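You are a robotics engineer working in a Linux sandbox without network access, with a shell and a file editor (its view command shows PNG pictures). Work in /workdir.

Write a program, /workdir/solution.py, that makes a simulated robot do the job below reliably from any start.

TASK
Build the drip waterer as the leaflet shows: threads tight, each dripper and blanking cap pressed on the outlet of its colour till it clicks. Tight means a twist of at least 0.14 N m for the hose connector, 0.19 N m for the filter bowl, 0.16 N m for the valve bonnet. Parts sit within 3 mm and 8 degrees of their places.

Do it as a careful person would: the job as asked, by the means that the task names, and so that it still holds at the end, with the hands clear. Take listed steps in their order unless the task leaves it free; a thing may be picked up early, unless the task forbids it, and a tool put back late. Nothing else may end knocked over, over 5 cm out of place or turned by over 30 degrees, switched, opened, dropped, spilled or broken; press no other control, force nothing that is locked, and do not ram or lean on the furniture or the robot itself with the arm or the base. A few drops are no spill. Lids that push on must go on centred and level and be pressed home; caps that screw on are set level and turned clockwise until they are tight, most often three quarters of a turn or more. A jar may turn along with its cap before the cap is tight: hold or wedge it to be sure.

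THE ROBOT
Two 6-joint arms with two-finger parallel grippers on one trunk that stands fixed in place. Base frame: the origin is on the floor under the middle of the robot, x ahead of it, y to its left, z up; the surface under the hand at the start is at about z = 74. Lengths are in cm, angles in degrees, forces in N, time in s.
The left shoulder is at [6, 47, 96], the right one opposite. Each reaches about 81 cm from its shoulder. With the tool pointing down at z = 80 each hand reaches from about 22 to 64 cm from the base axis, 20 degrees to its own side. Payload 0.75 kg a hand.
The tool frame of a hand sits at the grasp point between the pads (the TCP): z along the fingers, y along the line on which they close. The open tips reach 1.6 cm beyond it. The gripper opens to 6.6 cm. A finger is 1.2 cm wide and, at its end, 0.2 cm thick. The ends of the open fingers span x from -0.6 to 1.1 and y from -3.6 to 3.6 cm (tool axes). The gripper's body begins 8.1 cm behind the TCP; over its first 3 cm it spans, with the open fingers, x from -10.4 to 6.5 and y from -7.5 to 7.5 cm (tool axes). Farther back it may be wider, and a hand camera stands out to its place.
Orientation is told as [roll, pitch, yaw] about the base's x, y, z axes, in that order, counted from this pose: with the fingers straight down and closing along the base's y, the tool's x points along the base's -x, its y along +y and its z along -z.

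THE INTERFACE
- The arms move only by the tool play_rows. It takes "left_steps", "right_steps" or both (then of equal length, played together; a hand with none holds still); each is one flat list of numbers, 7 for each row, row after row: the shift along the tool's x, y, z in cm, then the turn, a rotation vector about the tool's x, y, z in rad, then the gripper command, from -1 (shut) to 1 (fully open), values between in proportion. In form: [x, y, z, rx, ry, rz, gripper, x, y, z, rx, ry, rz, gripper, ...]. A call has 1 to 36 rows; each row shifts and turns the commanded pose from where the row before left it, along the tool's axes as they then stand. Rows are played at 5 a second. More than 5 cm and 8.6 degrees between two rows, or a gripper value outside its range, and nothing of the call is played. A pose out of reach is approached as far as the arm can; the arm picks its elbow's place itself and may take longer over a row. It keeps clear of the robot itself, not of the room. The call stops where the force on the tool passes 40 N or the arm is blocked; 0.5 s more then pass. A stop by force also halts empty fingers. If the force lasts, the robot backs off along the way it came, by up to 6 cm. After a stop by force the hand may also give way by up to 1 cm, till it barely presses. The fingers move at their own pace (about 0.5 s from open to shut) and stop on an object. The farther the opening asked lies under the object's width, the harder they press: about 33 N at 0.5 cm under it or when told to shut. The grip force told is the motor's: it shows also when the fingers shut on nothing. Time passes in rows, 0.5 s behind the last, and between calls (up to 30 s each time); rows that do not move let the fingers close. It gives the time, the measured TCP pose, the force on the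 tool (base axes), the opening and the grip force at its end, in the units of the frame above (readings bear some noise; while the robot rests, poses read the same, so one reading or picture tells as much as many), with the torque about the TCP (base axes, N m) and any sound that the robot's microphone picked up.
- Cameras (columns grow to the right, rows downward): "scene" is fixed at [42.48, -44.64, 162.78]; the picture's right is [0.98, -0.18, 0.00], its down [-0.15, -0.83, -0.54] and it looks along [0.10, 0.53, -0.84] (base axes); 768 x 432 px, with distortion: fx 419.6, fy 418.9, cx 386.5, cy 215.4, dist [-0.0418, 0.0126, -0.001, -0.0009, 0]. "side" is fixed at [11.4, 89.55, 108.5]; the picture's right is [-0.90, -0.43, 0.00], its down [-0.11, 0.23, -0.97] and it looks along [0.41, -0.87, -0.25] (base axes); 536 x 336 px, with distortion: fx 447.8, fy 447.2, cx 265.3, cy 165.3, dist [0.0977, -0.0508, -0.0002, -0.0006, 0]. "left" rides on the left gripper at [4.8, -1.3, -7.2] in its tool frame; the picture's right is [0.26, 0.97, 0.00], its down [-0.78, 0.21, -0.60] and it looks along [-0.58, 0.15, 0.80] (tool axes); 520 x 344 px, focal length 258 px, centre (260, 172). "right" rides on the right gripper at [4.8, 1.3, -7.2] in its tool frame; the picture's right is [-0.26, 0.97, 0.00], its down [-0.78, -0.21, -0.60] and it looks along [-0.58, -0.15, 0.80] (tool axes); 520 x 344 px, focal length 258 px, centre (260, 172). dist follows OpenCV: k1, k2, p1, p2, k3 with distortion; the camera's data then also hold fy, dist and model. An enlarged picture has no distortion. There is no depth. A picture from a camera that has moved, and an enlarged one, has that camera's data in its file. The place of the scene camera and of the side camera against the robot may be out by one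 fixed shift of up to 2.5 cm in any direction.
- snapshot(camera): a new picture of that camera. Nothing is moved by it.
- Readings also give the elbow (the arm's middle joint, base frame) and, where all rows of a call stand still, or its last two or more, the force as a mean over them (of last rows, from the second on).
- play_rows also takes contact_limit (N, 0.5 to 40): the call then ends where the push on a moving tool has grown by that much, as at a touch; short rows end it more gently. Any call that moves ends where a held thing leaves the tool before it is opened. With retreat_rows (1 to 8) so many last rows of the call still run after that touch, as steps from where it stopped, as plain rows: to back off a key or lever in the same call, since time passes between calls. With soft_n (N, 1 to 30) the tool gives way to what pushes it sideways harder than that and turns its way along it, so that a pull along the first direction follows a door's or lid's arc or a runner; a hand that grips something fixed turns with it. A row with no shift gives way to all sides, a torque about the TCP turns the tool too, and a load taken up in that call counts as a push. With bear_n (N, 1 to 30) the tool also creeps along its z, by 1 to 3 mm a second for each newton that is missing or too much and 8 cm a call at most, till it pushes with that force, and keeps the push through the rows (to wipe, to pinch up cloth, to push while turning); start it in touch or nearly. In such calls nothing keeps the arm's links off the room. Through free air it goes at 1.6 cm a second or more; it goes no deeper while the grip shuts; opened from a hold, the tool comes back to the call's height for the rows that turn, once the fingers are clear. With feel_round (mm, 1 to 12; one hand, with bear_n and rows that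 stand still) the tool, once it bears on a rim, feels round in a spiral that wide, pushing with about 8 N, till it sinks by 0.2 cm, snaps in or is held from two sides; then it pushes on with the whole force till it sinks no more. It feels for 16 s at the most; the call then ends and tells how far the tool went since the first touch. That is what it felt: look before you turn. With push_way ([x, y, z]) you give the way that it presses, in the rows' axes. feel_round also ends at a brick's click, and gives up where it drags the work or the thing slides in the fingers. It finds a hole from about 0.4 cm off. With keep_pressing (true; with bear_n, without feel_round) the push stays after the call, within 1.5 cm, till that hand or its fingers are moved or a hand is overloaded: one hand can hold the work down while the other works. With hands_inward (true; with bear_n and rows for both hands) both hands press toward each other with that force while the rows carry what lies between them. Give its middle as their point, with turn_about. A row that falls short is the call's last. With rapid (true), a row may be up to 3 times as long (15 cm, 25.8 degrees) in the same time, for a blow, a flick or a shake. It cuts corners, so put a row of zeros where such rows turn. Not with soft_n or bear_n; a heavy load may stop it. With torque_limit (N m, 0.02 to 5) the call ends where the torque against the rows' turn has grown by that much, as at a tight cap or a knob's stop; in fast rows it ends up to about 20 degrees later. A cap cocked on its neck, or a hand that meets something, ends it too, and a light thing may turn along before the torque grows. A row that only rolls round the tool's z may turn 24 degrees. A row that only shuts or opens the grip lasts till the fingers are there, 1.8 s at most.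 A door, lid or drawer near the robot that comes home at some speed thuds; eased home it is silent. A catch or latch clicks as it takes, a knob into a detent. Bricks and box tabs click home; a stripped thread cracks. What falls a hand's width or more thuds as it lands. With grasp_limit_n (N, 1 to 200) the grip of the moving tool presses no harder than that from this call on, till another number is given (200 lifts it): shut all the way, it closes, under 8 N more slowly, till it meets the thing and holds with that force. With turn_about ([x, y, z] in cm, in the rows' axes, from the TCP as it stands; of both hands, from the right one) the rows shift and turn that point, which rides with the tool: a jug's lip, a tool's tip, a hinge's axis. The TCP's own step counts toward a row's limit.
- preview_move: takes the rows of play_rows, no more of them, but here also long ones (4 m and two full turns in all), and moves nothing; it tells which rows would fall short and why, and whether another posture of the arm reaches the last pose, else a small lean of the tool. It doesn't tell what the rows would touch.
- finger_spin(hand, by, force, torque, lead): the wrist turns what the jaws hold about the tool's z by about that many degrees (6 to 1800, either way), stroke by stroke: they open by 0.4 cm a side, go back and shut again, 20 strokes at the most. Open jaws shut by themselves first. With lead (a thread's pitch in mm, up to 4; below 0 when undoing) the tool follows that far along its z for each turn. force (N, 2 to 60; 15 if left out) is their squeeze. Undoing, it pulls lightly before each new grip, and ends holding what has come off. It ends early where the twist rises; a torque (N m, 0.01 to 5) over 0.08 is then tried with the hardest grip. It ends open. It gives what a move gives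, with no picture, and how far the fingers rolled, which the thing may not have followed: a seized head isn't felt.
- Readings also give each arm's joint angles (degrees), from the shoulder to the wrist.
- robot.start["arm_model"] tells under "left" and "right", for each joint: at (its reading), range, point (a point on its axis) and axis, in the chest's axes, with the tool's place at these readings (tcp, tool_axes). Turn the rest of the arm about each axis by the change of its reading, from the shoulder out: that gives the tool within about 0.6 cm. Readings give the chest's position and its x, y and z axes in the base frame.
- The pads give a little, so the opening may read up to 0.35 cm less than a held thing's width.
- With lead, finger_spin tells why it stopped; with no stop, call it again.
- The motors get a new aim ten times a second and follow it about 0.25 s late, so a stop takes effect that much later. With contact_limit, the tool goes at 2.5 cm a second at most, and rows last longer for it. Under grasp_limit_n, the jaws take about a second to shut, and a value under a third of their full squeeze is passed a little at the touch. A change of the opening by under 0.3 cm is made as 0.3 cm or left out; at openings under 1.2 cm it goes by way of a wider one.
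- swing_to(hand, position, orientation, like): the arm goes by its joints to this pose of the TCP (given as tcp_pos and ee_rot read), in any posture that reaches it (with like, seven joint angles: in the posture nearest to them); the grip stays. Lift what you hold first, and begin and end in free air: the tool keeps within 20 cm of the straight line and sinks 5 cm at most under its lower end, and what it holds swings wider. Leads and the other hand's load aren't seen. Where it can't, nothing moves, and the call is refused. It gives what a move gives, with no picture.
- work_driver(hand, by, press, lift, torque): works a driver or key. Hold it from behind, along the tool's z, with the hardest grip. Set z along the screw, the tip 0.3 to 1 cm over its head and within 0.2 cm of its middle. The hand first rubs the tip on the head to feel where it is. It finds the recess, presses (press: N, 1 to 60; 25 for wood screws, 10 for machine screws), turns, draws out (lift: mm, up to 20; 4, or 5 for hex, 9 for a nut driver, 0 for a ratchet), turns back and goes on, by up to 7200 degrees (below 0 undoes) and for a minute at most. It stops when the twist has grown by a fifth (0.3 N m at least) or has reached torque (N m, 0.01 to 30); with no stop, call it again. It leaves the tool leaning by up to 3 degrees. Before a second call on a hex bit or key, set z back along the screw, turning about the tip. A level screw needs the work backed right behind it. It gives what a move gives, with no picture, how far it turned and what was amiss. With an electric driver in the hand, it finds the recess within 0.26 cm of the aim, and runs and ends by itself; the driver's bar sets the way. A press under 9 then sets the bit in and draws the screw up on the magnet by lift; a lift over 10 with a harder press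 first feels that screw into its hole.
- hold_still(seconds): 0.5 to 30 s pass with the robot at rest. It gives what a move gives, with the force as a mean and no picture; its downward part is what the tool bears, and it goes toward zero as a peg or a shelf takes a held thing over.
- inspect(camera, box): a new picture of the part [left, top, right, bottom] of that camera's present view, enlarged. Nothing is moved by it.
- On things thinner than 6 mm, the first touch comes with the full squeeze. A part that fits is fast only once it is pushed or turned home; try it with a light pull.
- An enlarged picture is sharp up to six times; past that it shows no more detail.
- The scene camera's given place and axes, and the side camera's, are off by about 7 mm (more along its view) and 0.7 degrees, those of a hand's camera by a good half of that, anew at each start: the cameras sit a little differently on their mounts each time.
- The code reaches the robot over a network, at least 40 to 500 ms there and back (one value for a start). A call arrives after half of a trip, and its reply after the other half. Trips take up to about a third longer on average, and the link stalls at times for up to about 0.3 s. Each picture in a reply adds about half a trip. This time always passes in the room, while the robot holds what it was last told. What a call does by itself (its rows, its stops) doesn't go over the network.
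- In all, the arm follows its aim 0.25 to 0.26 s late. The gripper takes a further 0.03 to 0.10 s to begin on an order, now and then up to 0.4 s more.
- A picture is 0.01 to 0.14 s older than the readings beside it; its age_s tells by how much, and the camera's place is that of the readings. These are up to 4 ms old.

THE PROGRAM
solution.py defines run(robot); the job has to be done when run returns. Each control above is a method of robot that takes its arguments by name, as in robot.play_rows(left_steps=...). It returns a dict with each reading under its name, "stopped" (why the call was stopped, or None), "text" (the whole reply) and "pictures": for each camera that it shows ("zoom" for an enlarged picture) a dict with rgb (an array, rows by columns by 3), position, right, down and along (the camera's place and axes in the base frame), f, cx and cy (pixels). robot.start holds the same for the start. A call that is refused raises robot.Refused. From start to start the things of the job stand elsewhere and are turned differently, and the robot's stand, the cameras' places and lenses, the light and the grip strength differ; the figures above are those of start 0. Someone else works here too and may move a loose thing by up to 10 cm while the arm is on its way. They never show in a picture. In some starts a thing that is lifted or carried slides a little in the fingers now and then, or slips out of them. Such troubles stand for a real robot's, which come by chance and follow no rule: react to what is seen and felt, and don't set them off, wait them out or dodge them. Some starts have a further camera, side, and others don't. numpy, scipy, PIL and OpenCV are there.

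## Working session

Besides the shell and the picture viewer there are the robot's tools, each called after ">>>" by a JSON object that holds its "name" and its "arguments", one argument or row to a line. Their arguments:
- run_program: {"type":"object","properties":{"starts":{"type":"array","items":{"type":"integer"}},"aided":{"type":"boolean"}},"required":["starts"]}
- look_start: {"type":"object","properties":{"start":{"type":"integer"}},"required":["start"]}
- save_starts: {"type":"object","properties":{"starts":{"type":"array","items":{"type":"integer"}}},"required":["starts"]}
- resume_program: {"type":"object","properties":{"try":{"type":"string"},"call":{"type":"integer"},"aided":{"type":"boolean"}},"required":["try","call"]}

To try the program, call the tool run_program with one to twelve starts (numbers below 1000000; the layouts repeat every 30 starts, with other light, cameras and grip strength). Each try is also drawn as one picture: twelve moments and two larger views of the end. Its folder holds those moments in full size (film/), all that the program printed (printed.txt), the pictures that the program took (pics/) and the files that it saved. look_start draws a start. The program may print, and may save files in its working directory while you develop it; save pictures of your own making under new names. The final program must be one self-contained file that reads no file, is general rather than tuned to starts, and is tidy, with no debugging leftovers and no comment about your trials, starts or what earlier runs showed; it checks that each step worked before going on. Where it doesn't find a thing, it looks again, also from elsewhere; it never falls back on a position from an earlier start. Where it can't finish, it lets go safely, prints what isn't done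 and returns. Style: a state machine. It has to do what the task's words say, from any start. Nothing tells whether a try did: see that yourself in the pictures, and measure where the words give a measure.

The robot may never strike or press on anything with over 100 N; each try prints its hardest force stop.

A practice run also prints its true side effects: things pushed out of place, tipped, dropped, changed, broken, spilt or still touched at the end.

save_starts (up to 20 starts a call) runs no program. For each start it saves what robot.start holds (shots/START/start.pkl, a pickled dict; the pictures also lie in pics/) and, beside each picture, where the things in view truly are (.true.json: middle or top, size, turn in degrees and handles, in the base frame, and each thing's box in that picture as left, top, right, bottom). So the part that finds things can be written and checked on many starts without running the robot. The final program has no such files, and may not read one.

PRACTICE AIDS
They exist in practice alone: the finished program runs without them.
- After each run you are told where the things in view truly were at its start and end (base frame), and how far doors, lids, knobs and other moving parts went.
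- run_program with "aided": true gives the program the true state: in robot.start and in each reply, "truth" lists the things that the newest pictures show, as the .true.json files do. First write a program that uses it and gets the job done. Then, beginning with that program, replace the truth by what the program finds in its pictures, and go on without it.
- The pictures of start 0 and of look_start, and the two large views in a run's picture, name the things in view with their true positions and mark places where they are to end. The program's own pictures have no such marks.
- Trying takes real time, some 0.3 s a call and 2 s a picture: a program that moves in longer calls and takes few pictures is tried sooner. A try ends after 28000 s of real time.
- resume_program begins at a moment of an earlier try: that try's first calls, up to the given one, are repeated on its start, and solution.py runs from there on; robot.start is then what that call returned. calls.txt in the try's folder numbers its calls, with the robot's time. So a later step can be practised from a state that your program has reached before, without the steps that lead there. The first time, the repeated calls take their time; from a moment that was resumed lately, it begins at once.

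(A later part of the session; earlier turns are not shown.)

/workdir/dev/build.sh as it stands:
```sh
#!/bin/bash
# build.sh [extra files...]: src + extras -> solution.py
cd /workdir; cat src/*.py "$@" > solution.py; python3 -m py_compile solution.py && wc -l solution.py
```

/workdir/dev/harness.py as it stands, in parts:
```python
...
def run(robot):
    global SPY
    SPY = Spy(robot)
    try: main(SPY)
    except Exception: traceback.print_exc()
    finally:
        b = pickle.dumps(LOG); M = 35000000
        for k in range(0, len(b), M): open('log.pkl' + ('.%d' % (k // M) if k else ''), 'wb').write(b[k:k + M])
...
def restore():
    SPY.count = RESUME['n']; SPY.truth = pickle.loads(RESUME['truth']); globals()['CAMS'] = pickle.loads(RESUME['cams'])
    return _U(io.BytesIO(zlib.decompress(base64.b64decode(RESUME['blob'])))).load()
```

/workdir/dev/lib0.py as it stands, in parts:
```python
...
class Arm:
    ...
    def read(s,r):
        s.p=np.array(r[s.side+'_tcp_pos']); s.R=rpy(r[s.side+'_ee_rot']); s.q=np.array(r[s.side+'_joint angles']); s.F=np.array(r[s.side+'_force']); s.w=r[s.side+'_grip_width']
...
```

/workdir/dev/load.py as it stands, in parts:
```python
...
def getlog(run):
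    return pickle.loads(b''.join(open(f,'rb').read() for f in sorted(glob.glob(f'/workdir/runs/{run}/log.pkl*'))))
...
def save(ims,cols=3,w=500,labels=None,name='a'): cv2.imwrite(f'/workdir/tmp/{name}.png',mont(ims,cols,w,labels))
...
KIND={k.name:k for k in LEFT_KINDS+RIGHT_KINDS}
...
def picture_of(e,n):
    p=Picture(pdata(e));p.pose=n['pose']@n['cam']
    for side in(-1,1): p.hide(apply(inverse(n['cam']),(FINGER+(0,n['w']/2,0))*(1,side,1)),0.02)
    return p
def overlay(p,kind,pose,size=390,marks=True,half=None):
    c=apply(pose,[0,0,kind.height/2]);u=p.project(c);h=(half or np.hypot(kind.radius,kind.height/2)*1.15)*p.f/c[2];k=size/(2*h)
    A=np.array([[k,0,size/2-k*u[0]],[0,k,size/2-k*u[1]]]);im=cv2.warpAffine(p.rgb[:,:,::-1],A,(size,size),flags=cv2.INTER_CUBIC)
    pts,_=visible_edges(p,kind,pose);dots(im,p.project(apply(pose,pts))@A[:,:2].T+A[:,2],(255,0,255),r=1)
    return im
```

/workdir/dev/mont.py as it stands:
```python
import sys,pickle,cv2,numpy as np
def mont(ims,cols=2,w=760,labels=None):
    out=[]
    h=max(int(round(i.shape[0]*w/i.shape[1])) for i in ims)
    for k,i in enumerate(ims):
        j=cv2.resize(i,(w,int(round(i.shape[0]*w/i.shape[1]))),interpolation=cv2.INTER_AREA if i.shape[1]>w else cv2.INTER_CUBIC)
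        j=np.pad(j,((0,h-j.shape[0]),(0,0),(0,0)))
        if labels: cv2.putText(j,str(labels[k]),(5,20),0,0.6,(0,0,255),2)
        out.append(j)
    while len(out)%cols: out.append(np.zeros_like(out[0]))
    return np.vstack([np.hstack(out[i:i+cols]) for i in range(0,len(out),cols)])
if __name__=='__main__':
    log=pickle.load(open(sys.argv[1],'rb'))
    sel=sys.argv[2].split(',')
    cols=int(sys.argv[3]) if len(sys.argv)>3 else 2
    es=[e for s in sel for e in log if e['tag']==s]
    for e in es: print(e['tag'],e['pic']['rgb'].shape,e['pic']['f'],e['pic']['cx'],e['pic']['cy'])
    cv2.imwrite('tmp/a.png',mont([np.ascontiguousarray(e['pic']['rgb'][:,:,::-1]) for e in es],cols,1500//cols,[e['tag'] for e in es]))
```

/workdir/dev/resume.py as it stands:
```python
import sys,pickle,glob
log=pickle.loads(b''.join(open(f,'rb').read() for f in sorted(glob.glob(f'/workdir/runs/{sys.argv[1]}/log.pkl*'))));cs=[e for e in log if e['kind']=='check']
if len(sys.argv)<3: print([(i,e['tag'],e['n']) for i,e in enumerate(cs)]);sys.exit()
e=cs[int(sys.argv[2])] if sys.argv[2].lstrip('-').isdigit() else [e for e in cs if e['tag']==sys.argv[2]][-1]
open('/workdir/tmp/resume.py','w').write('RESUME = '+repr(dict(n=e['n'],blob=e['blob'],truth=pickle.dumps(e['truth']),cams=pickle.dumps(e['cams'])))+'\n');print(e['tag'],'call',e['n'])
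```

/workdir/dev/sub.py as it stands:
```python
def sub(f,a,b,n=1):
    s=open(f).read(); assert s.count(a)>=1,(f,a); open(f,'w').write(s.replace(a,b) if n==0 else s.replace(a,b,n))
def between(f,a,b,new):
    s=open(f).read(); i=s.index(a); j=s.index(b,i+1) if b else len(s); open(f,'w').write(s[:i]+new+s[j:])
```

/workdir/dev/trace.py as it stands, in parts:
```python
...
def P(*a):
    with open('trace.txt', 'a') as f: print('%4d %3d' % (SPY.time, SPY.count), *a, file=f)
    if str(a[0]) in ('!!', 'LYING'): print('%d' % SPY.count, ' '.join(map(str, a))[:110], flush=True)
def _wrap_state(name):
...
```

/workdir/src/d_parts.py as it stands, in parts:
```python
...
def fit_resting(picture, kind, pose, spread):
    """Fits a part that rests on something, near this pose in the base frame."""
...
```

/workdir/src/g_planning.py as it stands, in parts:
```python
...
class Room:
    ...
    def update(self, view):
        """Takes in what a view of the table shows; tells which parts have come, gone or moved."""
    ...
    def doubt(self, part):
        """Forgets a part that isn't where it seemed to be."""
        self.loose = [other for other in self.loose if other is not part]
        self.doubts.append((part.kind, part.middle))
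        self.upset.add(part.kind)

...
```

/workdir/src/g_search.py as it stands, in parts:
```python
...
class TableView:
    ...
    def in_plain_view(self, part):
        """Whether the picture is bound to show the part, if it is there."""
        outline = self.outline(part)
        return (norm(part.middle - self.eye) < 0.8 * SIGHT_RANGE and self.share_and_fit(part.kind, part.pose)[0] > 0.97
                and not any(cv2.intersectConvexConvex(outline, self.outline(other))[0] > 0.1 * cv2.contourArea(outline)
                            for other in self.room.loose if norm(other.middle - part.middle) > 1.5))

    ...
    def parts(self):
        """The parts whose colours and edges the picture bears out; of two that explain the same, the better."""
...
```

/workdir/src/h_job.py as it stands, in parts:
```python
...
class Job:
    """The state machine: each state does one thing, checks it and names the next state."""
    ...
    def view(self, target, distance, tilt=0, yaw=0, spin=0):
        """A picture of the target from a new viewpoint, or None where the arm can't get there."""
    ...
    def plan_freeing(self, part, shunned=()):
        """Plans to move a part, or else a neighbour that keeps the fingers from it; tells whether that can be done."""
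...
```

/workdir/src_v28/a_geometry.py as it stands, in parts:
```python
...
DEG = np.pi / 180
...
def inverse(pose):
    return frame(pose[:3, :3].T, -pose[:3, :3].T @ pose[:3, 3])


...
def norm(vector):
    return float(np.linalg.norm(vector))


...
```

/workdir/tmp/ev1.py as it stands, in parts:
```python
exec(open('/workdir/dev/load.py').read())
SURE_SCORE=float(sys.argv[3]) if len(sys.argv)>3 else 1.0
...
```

```bash
cd /workdir && cat runs/029_start48/printed.txt | head; cut -c1-400 runs/029_start48/trace.txt; ls -la runs/029_start48 | head; rm -f tmp/a.png; cat > tmp/ev6.py <<'E'
exec(open('/workdir/dev/load.py').read())
def exams(run):
    log=getlog(run);out=[];pics=[]
    for e,n in zip(log,log[1:]+[{}]):
        if e['kind']=='inspect': pics.append(picture_of(e,n))
        if e['kind']=='note' and e['tag']=='posture': out.append((e,pics));pics=[]
    return out
if __name__=='__main__' and len(sys.argv)>1:
    ims=[]
    for e,pics in exams(sys.argv[1])[int(sys.argv[2]) if len(sys.argv)>2 else 0:][:16]:
        k=KIND[e['kind_']]
        for p in (pics+[None]*4)[:4]:
            if p is None: ims.append(np.zeros((190,190,3),np.uint8));continue
            T,s=fit_resting(p,k,e['T'],.35);im=overlay(p,k,inverse(p.pose)@T,190,half=np.hypot(k.radius,k.height/2)+.4);cv2.putText(im,'%.2f'%s,(1,12),0,.45,(0,0,255));ims.append(im)
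    print(pics[0].size,pics[0].f);save(ims,8,190)
E
python3 tmp/ev6.py 029_start48
```

```text
1104 552 survey > choose  +screen@51,48:1.65 +bowl@43,45:1.54 +spring@48,60:1.19 +bonnet@52,43:1.69 +connector@48,36:1.74 / +piston@51,52:1.71 / +cap@48,-27:1.55 +cap@42,-18:1.48 / +red@50,-36:1.85 +green@40,-9:1.66 +blue@63,-10:1.83 / / / / +yellow@34,-5:1.52 /
1155 580 examine > choose  filter screen 4 views s0.81 tilt 90 h-140 at [51.15 48.56 75.37] truth [([51.2, 48.4, 75.4], 90)]
1218 608 examine > choose  filter bowl 4 views s0.82 tilt 90 h130 at [43.28 45.99 76.41] truth [([43.3, 45.9, 76.4], 90)]
1279 636 examine > choose  valve spring 4 views s0.71 tilt 90 h91 at [49.5  59.67 74.68] truth [([49.1, 59.9, 74.7], 90)]
1337 664 examine > choose  valve bonnet 4 views s0.85 tilt 90 h125 at [52.8  43.81 75.81] truth [([52.9, 43.7, 75.8], 90)]
1398 692 examine > choose  hose connector 4 views s0.84 tilt 0 h0 at [48.62 36.56 76.15] truth [([48.8, 36.5, 76.1], 0)]
1460 720 examine > choose  valve piston 4 views s0.85 tilt 90 h136 at [51.07 52.86 74.88] truth [([51.2, 52.7, 74.9], 90)]
1522 749 examine > choose  blanking cap 4 views s0.84 tilt 90 h-106 at [ 48.6  -27.6   74.98] truth [([42.3, -18.4, 75.0], 90), ([48.6, -27.5, 75.0], 90)]
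1581 777 examine > choose  blanking cap 4 views s0.82 tilt 90 h-91 at [ 42.26 -18.43  74.98] truth [([42.3, -18.4, 75.0], 90), ([48.6, -27.5, 75.0], 90)]
1639 805 examine > choose  red dripper 4 views s0.90 tilt 90 h-116 at [ 50.43 -36.8   75.22] truth [([50.2, -36.7, 75.2], 90)]
1699 833 examine > choose  green dripper 4 views s0.78 tilt 0 h0 at [40.91 -9.43 75.55] truth [([40.7, -9.4, 75.5], 0)]
1740 854 examine > choose  blue dripper 3 views s0.85 tilt 0 h0 at [ 63.85 -10.08  75.55] truth [([63.5, -10.0, 75.5], 0)]
1798 882 examine > choose  yellow dripper 4 views s0.89 tilt 90 h-174 at [34.48 -5.2  75.22] truth [([34.5, -5.1, 75.2], 90)]
total 27484
drwxr-xr-x  4 agent agent     4096 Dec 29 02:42 .
drwxr-xr-x 68 agent agent     4096 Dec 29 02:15 ..
-rw-r--r--  1 agent agent    19373 Jan  1  1970 calls.txt
drwxr-xr-x  2 agent agent     4096 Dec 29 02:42 film
-rw-r--r--  1 agent agent  1603483 Jan  1  1970 film.png
-rw-r--r--  1 agent agent 26294516 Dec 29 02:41 log.pkl
drwxr-xr-x  2 agent agent    12288 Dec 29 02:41 pics
-rw-r--r--  1 agent agent        0 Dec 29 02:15 printed.txt
-rw-r--r--  1 agent agent   189536 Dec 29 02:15 solution.py
[520 344] 965.1
```

View /workdir/tmp/a.png

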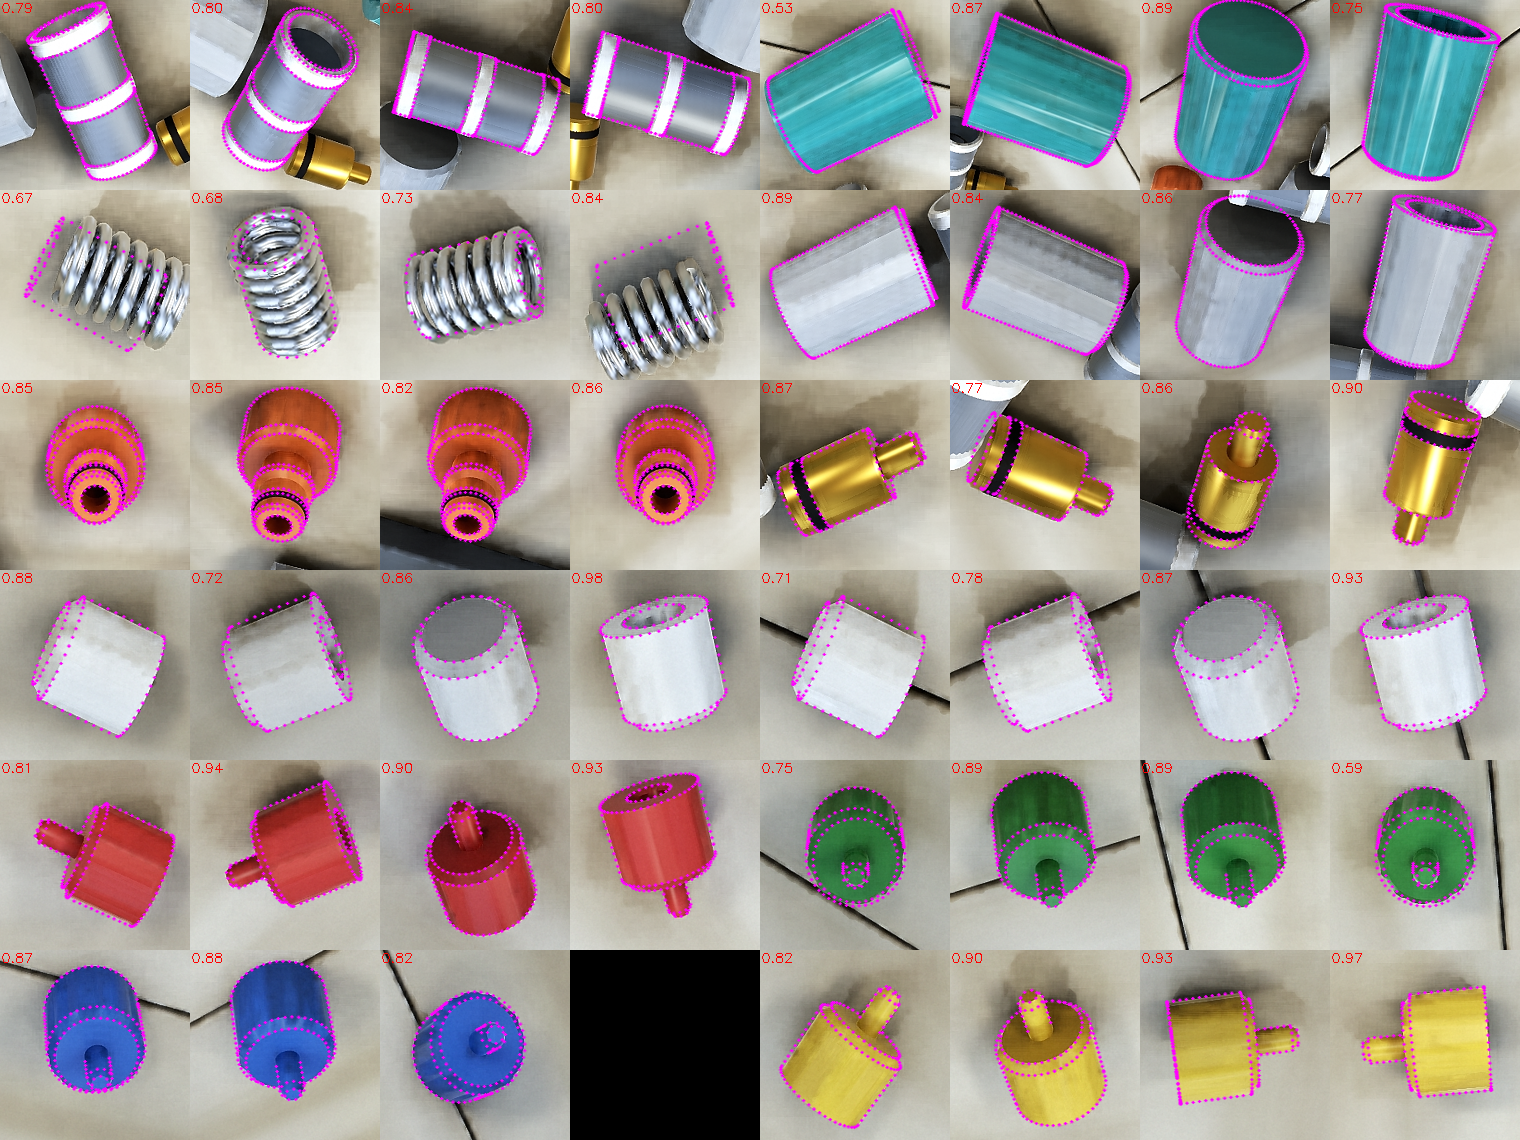

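```bash
cd /workdir; head -2 runs/029_start48/calls.txt; tail -2 runs/029_start48/calls.txt; python3 dev/resume.py 029_start48 examined; cat > dev/x_raise.py <<'E'
def main(robot):
    job, name = restore(); SPY.job = job
    order = ['red dripper', 'blanking cap', 'valve spring', 'filter bowl', 'valve piston', 'valve bonnet', 'filter screen', 'yellow dripper', 'blanking cap']
    def choose(self):
        self.part = next((part for part in self.room.loose if part.kind in self.room.upset and not part.examined), None)
        if self.part is not None: return self.examine
        for name in order:
            for part in self.room.loose:
                if part.kind.name == name and not part.upright:
                    t = time.time(); ok = self.plan_freeing(part); P('plan', name, ok, '%.1fs' % (time.time() - t), ok and (self.part.kind.name, np.array(self.pitches) / DEG))
                    if ok: return self.approach
        return self.finish
    Job.choose = choose; _wrap_state('choose')
    job.calibrate = lambda: job.choose; job.run()
E
dev/build.sh dev/harness.py tmp/resume.py dev/trace.py dev/x_raise.py
```

```text
1 2.4 s play_rows
2 4.5 s play_rows
881 1798.0 s play_rows
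882 1798.5 s inspect
examined call 882
2330 solution.py
```

>>> {"name": "resume_program", "arguments": {
  "try": "029_start48",
  "call": 882,
  "aided": true
}}

```text
start 48: the program ran to its end; ended at 1799 s after 0 calls; force stops 0; side effects: none; picture: runs/030_start48/film.png
truly, at the start (base frame, cm): drip manifold middle [60.8, 17.0, 77.5], turned -66.0 degrees; filter screen middle [56.8, 57.4, 76.6], turned -88.0 degrees; valve piston middle [57.8, 38.8, 75.7], turned -62.0 degrees; valve spring middle [49.3, 44.3, 75.0], turned -58.0 degrees; filter bowl middle [38.5, 61.6, 77.1], turned -54.0 degrees; valve bonnet middle [67.7, 57.4, 76.5], turned -95.0 degrees; hose connector middle [54.9, 44.1, 76.1], turned -98.0 degrees; blue dripper middle [63.5, -10.0, 75.5], turned -63.0 degrees; yellow dripper middle [38.1, 4.8, 75.5], turned -82.0 degrees; green dripper middle [40.7, -9.4, 75.5], turned -122.0 degrees; red dripper middle [51.3, -14.5, 75.5], turned -98.0 degrees; blanking cap middle [56.1, -5.4, 74.9], turned -70.0 degrees; blanking cap middle [55.1, -22.7, 74.9], turned -65.0 degrees
truly, at the end (base frame, cm): drip manifold middle [60.8, 17.0, 77.5], turned -66.0 degrees; filter screen middle [51.2, 48.4, 75.4], turned -51.0 degrees; valve piston middle [51.2, 52.7, 74.9], turned 47.0 degrees; valve spring middle [49.1, 59.9, 74.7], turned 6.0 degrees; filter bowl middle [43.3, 45.9, 76.4], turned -140.0 degrees; valve bonnet middle [52.9, 43.7, 75.8], turned 36.0 degrees; hose connector middle [48.8, 36.5, 76.1], turned -101.0 degrees; blue dripper middle [63.5, -10.0, 75.5], turned -63.0 degrees; yellow dripper middle [34.5, -5.1, 75.2], turned 96.0 degrees; green dripper middle [40.7, -9.4, 75.5],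 turned -122.0 degrees; red dripper middle [50.2, -36.7, 75.2], turned -26.0 degrees; blanking cap middle [42.3, -18.4, 75.0], turned 178.0 degrees; blanking cap middle [48.6, -27.5, 75.0], turned 166.0 degrees
Traceback (most recent call last):
  File "solution.py", line 2210, in run
    try: main(SPY)
         ~~~~^^^^^
  File "solution.py", line 2330, in main
    job.calibrate = lambda: job.choose; job.run()
                                        ~~~~~~~^^
  File "solution.py", line 1651, in run
    state = state()
  File "solution.py", line 2241, in g
    if name in CHECK: checkpoint(SPY.tag, (self, name))
                      ~~~~~~~~~~^^^^^^^^^^^^^^^^^^^^^^^
  File "solution.py", line 2224, in checkpoint
    b = io.BytesIO(); _P(b).dump(obj); LOG.append(dict(kind='check', tag=tag, n=SPY.count, blob=base64.b64encode(zlib.compress(b.getvalue())).decode(), truth=SPY.truth, cams=cams()))
                      ~~~~~~~~~~^^^^^
AttributeError: Can't get local object 'main.<locals>.<lambda>'
```

```bash
cd /workdir; sed -i "s/job.calibrate = lambda: job.choose; job.run()/job.calibrate = lambda: (job.__dict__.pop('calibrate'), job.choose)[1]; job.run()/" dev/x_raise.py; dev/build.sh dev/harness.py tmp/resume.py dev/trace.py dev/x_raise.py
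```

```text
2330 solution.py
```

>>> {"name": "resume_program", "arguments": {
  "try": "029_start48",
  "call": 882,
  "aided": true
}}

```text
start 48: the program ran to its end; ended at 3078 s after 606 calls; force stops 0; side effects: none; picture: runs/031_start48/film.png
truly, at the start (base frame, cm): drip manifold middle [60.8, 17.0, 77.5], turned -66.0 degrees; filter screen middle [56.8, 57.4, 76.6], turned -88.0 degrees; valve piston middle [57.8, 38.8, 75.7], turned -62.0 degrees; valve spring middle [49.3, 44.3, 75.0], turned -58.0 degrees; filter bowl middle [38.5, 61.6, 77.1], turned -54.0 degrees; valve bonnet middle [67.7, 57.4, 76.5], turned -95.0 degrees; hose connector middle [54.9, 44.1, 76.1], turned -98.0 degrees; blue dripper middle [63.5, -10.0, 75.5], turned -63.0 degrees; yellow dripper middle [38.1, 4.8, 75.5], turned -82.0 degrees; green dripper middle [40.7, -9.4, 75.5], turned -122.0 degrees; red dripper middle [51.3, -14.5, 75.5], turned -98.0 degrees; blanking cap middle [56.1, -5.4, 74.9], turned -70.0 degrees; blanking cap middle [55.1, -22.7, 74.9], turned -65.0 degrees
truly, at the end (base frame, cm): drip manifold middle [60.8, 17.0, 77.5], turned -66.0 degrees; filter screen middle [48.8, 49.9, 76.6], turned 117.0 degrees; valve piston middle [55.2, 55.7, 75.7], turned -119.0 degrees; valve spring middle [50.7, 61.7, 75.0], turned -143.0 degrees; filter bowl middle [43.3, 17.7, 77.1], turned -158.0 degrees; valve bonnet middle [54.6, 42.0, 76.5], turned -133.0 degrees; hose connector middle [48.8, 36.5, 76.1], turned -101.0 degrees; blue dripper middle [63.5, -10.0, 75.5], turned -63.0 degrees; yellow dripper middle [34.6, -4.0, 75.5], turned -168.0 degrees; green dripper middle [40.7, -9.4, 75.5], turned -122.0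 degrees; red dripper middle [50.8, -35.9, 75.5], turned 36.0 degrees; blanking cap middle [42.8, -18.1, 74.9], turned 27.0 degrees; blanking cap middle [48.6, -28.2, 74.9], turned -103.0 degrees
```

```bash
cd /workdir; cut -c1-250 runs/031_start48/trace.txt | sed 's/truth.*//' | head -120
```

```text
   0 882 plan red dripper True 0.0s ('red dripper', array([ -6., -90.]))
   0 882 choose > approach red dripper -> [ 51. -36.] tilt 42 az 49 at [ 51.12 -35.41]
1822 892 approach > take  / s0.85
1834 898 take > set_down w 2.28 held-plan [ 0.03 -0.   -0.13] set2:0.05
1858 910 set_down > choose  s0.78 s0.85 set1:0.06
1858 910 choose > examine 
1905 938 examine > choose  red dripper 4 views s0.82 tilt 0 h0 at [ 51.07 -36.07  75.55] 
1905 938 plan blanking cap True 0.0s ('blanking cap', array([ 6., 90.]))
1905 938 choose > approach blanking cap -> [ 49. -28.] tilt 54 az -132 at [ 48.86 -26.74]
1942 948 approach > take  / s0.82
1953 953 take > set_down w 1.79 held-plan [-0.11 -0.   -0.14] set2:0.04
1976 965 set_down > choose  s0.71 s0.78 set1:0.16
1976 965 choose > examine 
2026 993 examine > choose  blanking cap 4 views s0.84 tilt 0 h0 at [ 48.8  -28.09  74.9 ] 
2026 993 plan blanking cap True 0.0s ('blanking cap', array([ -6., -90.]))
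2026 993 choose > approach blanking cap -> [ 43. -18.] tilt 42 az 48 at [ 42.29 -17.53]
2059 1003 approach > take  / s0.83
2074 1011 take > set_down w 1.79 held-plan [-0.17 -0.   -0.08] set2:0.08
2099 1024 set_down > choose  s0.88 s0.84 set1:0.24
2099 1024 choose > examine 
2147 1052 examine > choose  blanking cap 4 views s0.80 tilt 0 h0 at [ 43.03 -18.18  74.9 ] 
2147 1052 plan valve spring True 0.0s ('valve spring', array([ 6., 90.]))
2147 1052 choose > approach valve spring -> [51. 62.] tilt 54 az 76 at [49.53 58.72]
2179 1063 approach > take  / s0.66
2192 1069 take > set_down w 1.33 held-plan [-0.08 -0.    0.11] set2:0.01
2220 1084 set_down > choose  s0.67 s0.75 s0.81 set1:0.35
2220 1084 choose > examine 
2269 1112 examine > choose  valve spring 4 views s0.82 tilt 0 h0 at [50.69 61.82 74.95] 
2269 1112 plan filter bowl True 0.0s ('filter bowl', array([ -6., -90.]))
2269 1112 choose > approach filter bowl -> [43. 18.] tilt 42 az -45 at [45.27 43.61]
2300 1121 approach > take  +spring@50,60:1.14 / s0.88
2312 1126 take > set_down w 4.64 held-plan [ 0.26 -0.   -0.06] set2:0.05
2335 1138 set_down > choose  s0.77 s0.77 set1:0.21
2335 1138 choose > examine 
2384 1166 examine > choose  valve spring 4 views s0.77 tilt 0 h0 at [50.67 61.86 74.95] 
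2384 1166 choose > examine 
2443 1194 examine > choose  filter bowl 4 views s0.82 tilt 0 h0 at [43.32 17.72 77.1 ] 
2443 1194 plan valve piston True 0.0s ('valve piston', array([ -6., -90.]))
2443 1194 choose > approach valve piston -> [55. 56.] tilt 42 az -48 at [52.31 51.7 ]
2478 1204 approach > take  / s0.83
2493 1212 take > set_down w 1.67 held-plan [-0.22 -0.   -0.07] set2:0.09
2517 1224 set_down > choose  s0.84 s0.91 set1:0.28
2517 1224 choose > examine 
2566 1252 examine > choose  valve piston 4 views s0.94 tilt 0 h0 at [55.14 55.81 75.7 ] 
2566 1252 plan valve bonnet True 0.0s ('valve bonnet', array([ 6., 90.]))
2566 1252 choose > approach valve bonnet -> [55. 42.] tilt 54 az 132 at [54.29 41.75]
2598 1262 approach > take  / s0.91
2612 1268 take > set_down w 3.46 held-plan [-0.22 -0.   -0.15] set3:0.06
2642 1283 set_down > choose  s0.90 s0.93 set1:0.13
2642 1283 choose > examine 
2690 1311 examine > choose  valve bonnet 4 views s0.88 tilt 0 h0 at [54.5  42.2  76.55] 
2690 1311 plan filter screen True 0.1s ('filter screen', array([-90., -90.]))
2690 1311 choose > approach filter screen -> [51. 50.] tilt 90 az 35 at [53.15 50.22]
2718 1321 approach > take  / s0.79
2733 1328 take > set_down w 2.66 held-plan [ 0.12  0.   -0.15] set2:0.06
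2756 1341 set_down > choose  s0.77 s0.79 set1:0.05
2756 1341 choose > examine 
2803 1369 examine > choose  filter screen 4 views s0.83 tilt 90 h143 at [50.93 50.05 75.37] 
2803 1369 plan filter screen True 0.0s ('filter screen', array([ 6., 90.]))
2803 1369 choose > approach filter screen -> [49. 50.] tilt 54 az 141 at [53.03 48.51]
2845 1379 approach > take  / s0.60
2857 1384 take > set_down w 2.66 held-plan [-0.2  -0.   -0.22] set2:0.03
2886 1399 set_down > choose  s0.69 s0.62 s0.65 set1:0.14
2886 1399 choose > examine 
2936 1427 examine > choose  filter screen 4 views s0.79 tilt 0 h0 at [48.71 50.07 76.6 ] 
2936 1427 plan yellow dripper True 0.0s ('yellow dripper', array([ -6., -90.]))
2936 1427 choose > approach yellow dripper -> [35. -4.] tilt 42 az -48 at [36.02 -5.05]
2974 1438 approach > take  / s0.88
2986 1444 take > set_down w 2.28 held-plan [ 0.04 -0.   -0.07] set2:0.09
3012 1457 set_down > choose  s0.82 s0.82 set1:0.15
3012 1457 choose > examine 
3060 1485 examine > choose  yellow dripper 4 views s0.84 tilt 0 h0 at [34.83 -4.05 75.55] 
3060 1485 choose > finish 
3077 1488 finish > None 
```

```bash
cd /workdir && python3 - <<'E'
exec(open('dev/sub.py').read())
f='src/g_planning.py'
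between(f,'    def update(self, view):','    def doubt(','''    def update(self, view):
        """Takes in what a view of the table shows; tells which parts have come, gone or moved."""
        gone, changed, met = [part for part in self.loose if view.in_plain_view(part)], [], []
        for seen in sorted(view.parts(), key=lambda part: -part.score):
            near = [part for part in self.loose
                    if norm((part.middle - seen.middle)[:2]) < 0.8 * (part.kind.radius + seen.kind.radius) + 0.3]
            same = next((part for part in near if part.kind is seen.kind), None)
            seen.score -= 0.12 * sum(kind is seen.kind and norm(place - seen.middle) < 2 for kind, place in self.doubts)
            if same is None:
                if seen.score > max([SURE_SCORE] + [part.score for part in near if part not in gone]):
                    self.loose.append(seen)
                    changed, gone, met = changed + [seen], gone + near, met + [seen]
            elif same not in met:
                gone, met = [part for part in gone if part is not same], met + [same]
                if norm(same.middle - seen.middle) > 1.0:
                    same.examined, changed = False, changed + [same]
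                if not same.examined:
                    same.pose, same.score = seen.pose, seen.score
        self.loose = [part for part in self.loose if part not in gone]
        return changed + gone

''')
E
(python3 tmp/ev1.py 0 02 1.27 & python3 tmp/ev1.py 1 02 1.27; wait) && python3 tmp/ev2.py; dev/build.sh dev/harness.py dev/trace.py
```

```text
259 1.2846824349583805
376 1.2395072471588215
filter screen   T 51 miss 0 [1.58 1.64 1.65 1.73] | none 13 [1.3  1.34 1.34] | other 4 [1.14 1.14]
filter bowl     T 56 miss 0 [1.72 1.74 1.76 1.8 ] | none 0  | other 0 
valve piston    T 84 miss 0 [1.62 1.67 1.69 1.75] | none 0  | other 0 
valve spring    T 100 miss 0 [1.15 1.38 1.46 1.6 ] | none 6 [1.18 1.21 1.21] | other 1 [1.14 1.14]
valve bonnet    T 81 miss 1 [1.51 1.62 1.71 1.84] | none 0  | other 2 [1.17 1.17]
hose connector  T 91 miss 0 [1.58 1.7  1.72 1.78] | none 0  | other 0 
red dripper     T 290 miss 0 [1.48 1.54 1.57 1.79] | none 0  | other 0 
green dripper   T 150 miss 0 [1.39 1.55 1.58 1.63] | none 0  | other 0 
yellow dripper  T 143 miss 0 [1.59 1.7  1.72 1.79] | none 0  | other 0 
blue dripper    T 144 miss 0 [1.56 1.58 1.6  1.72] | none 0  | other 0 
blanking cap    T 519 miss 0 [1.49 1.61 1.66 1.74] | none 23 [1.16 1.19 1.2 ] | other 0 
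2316 solution.py
```

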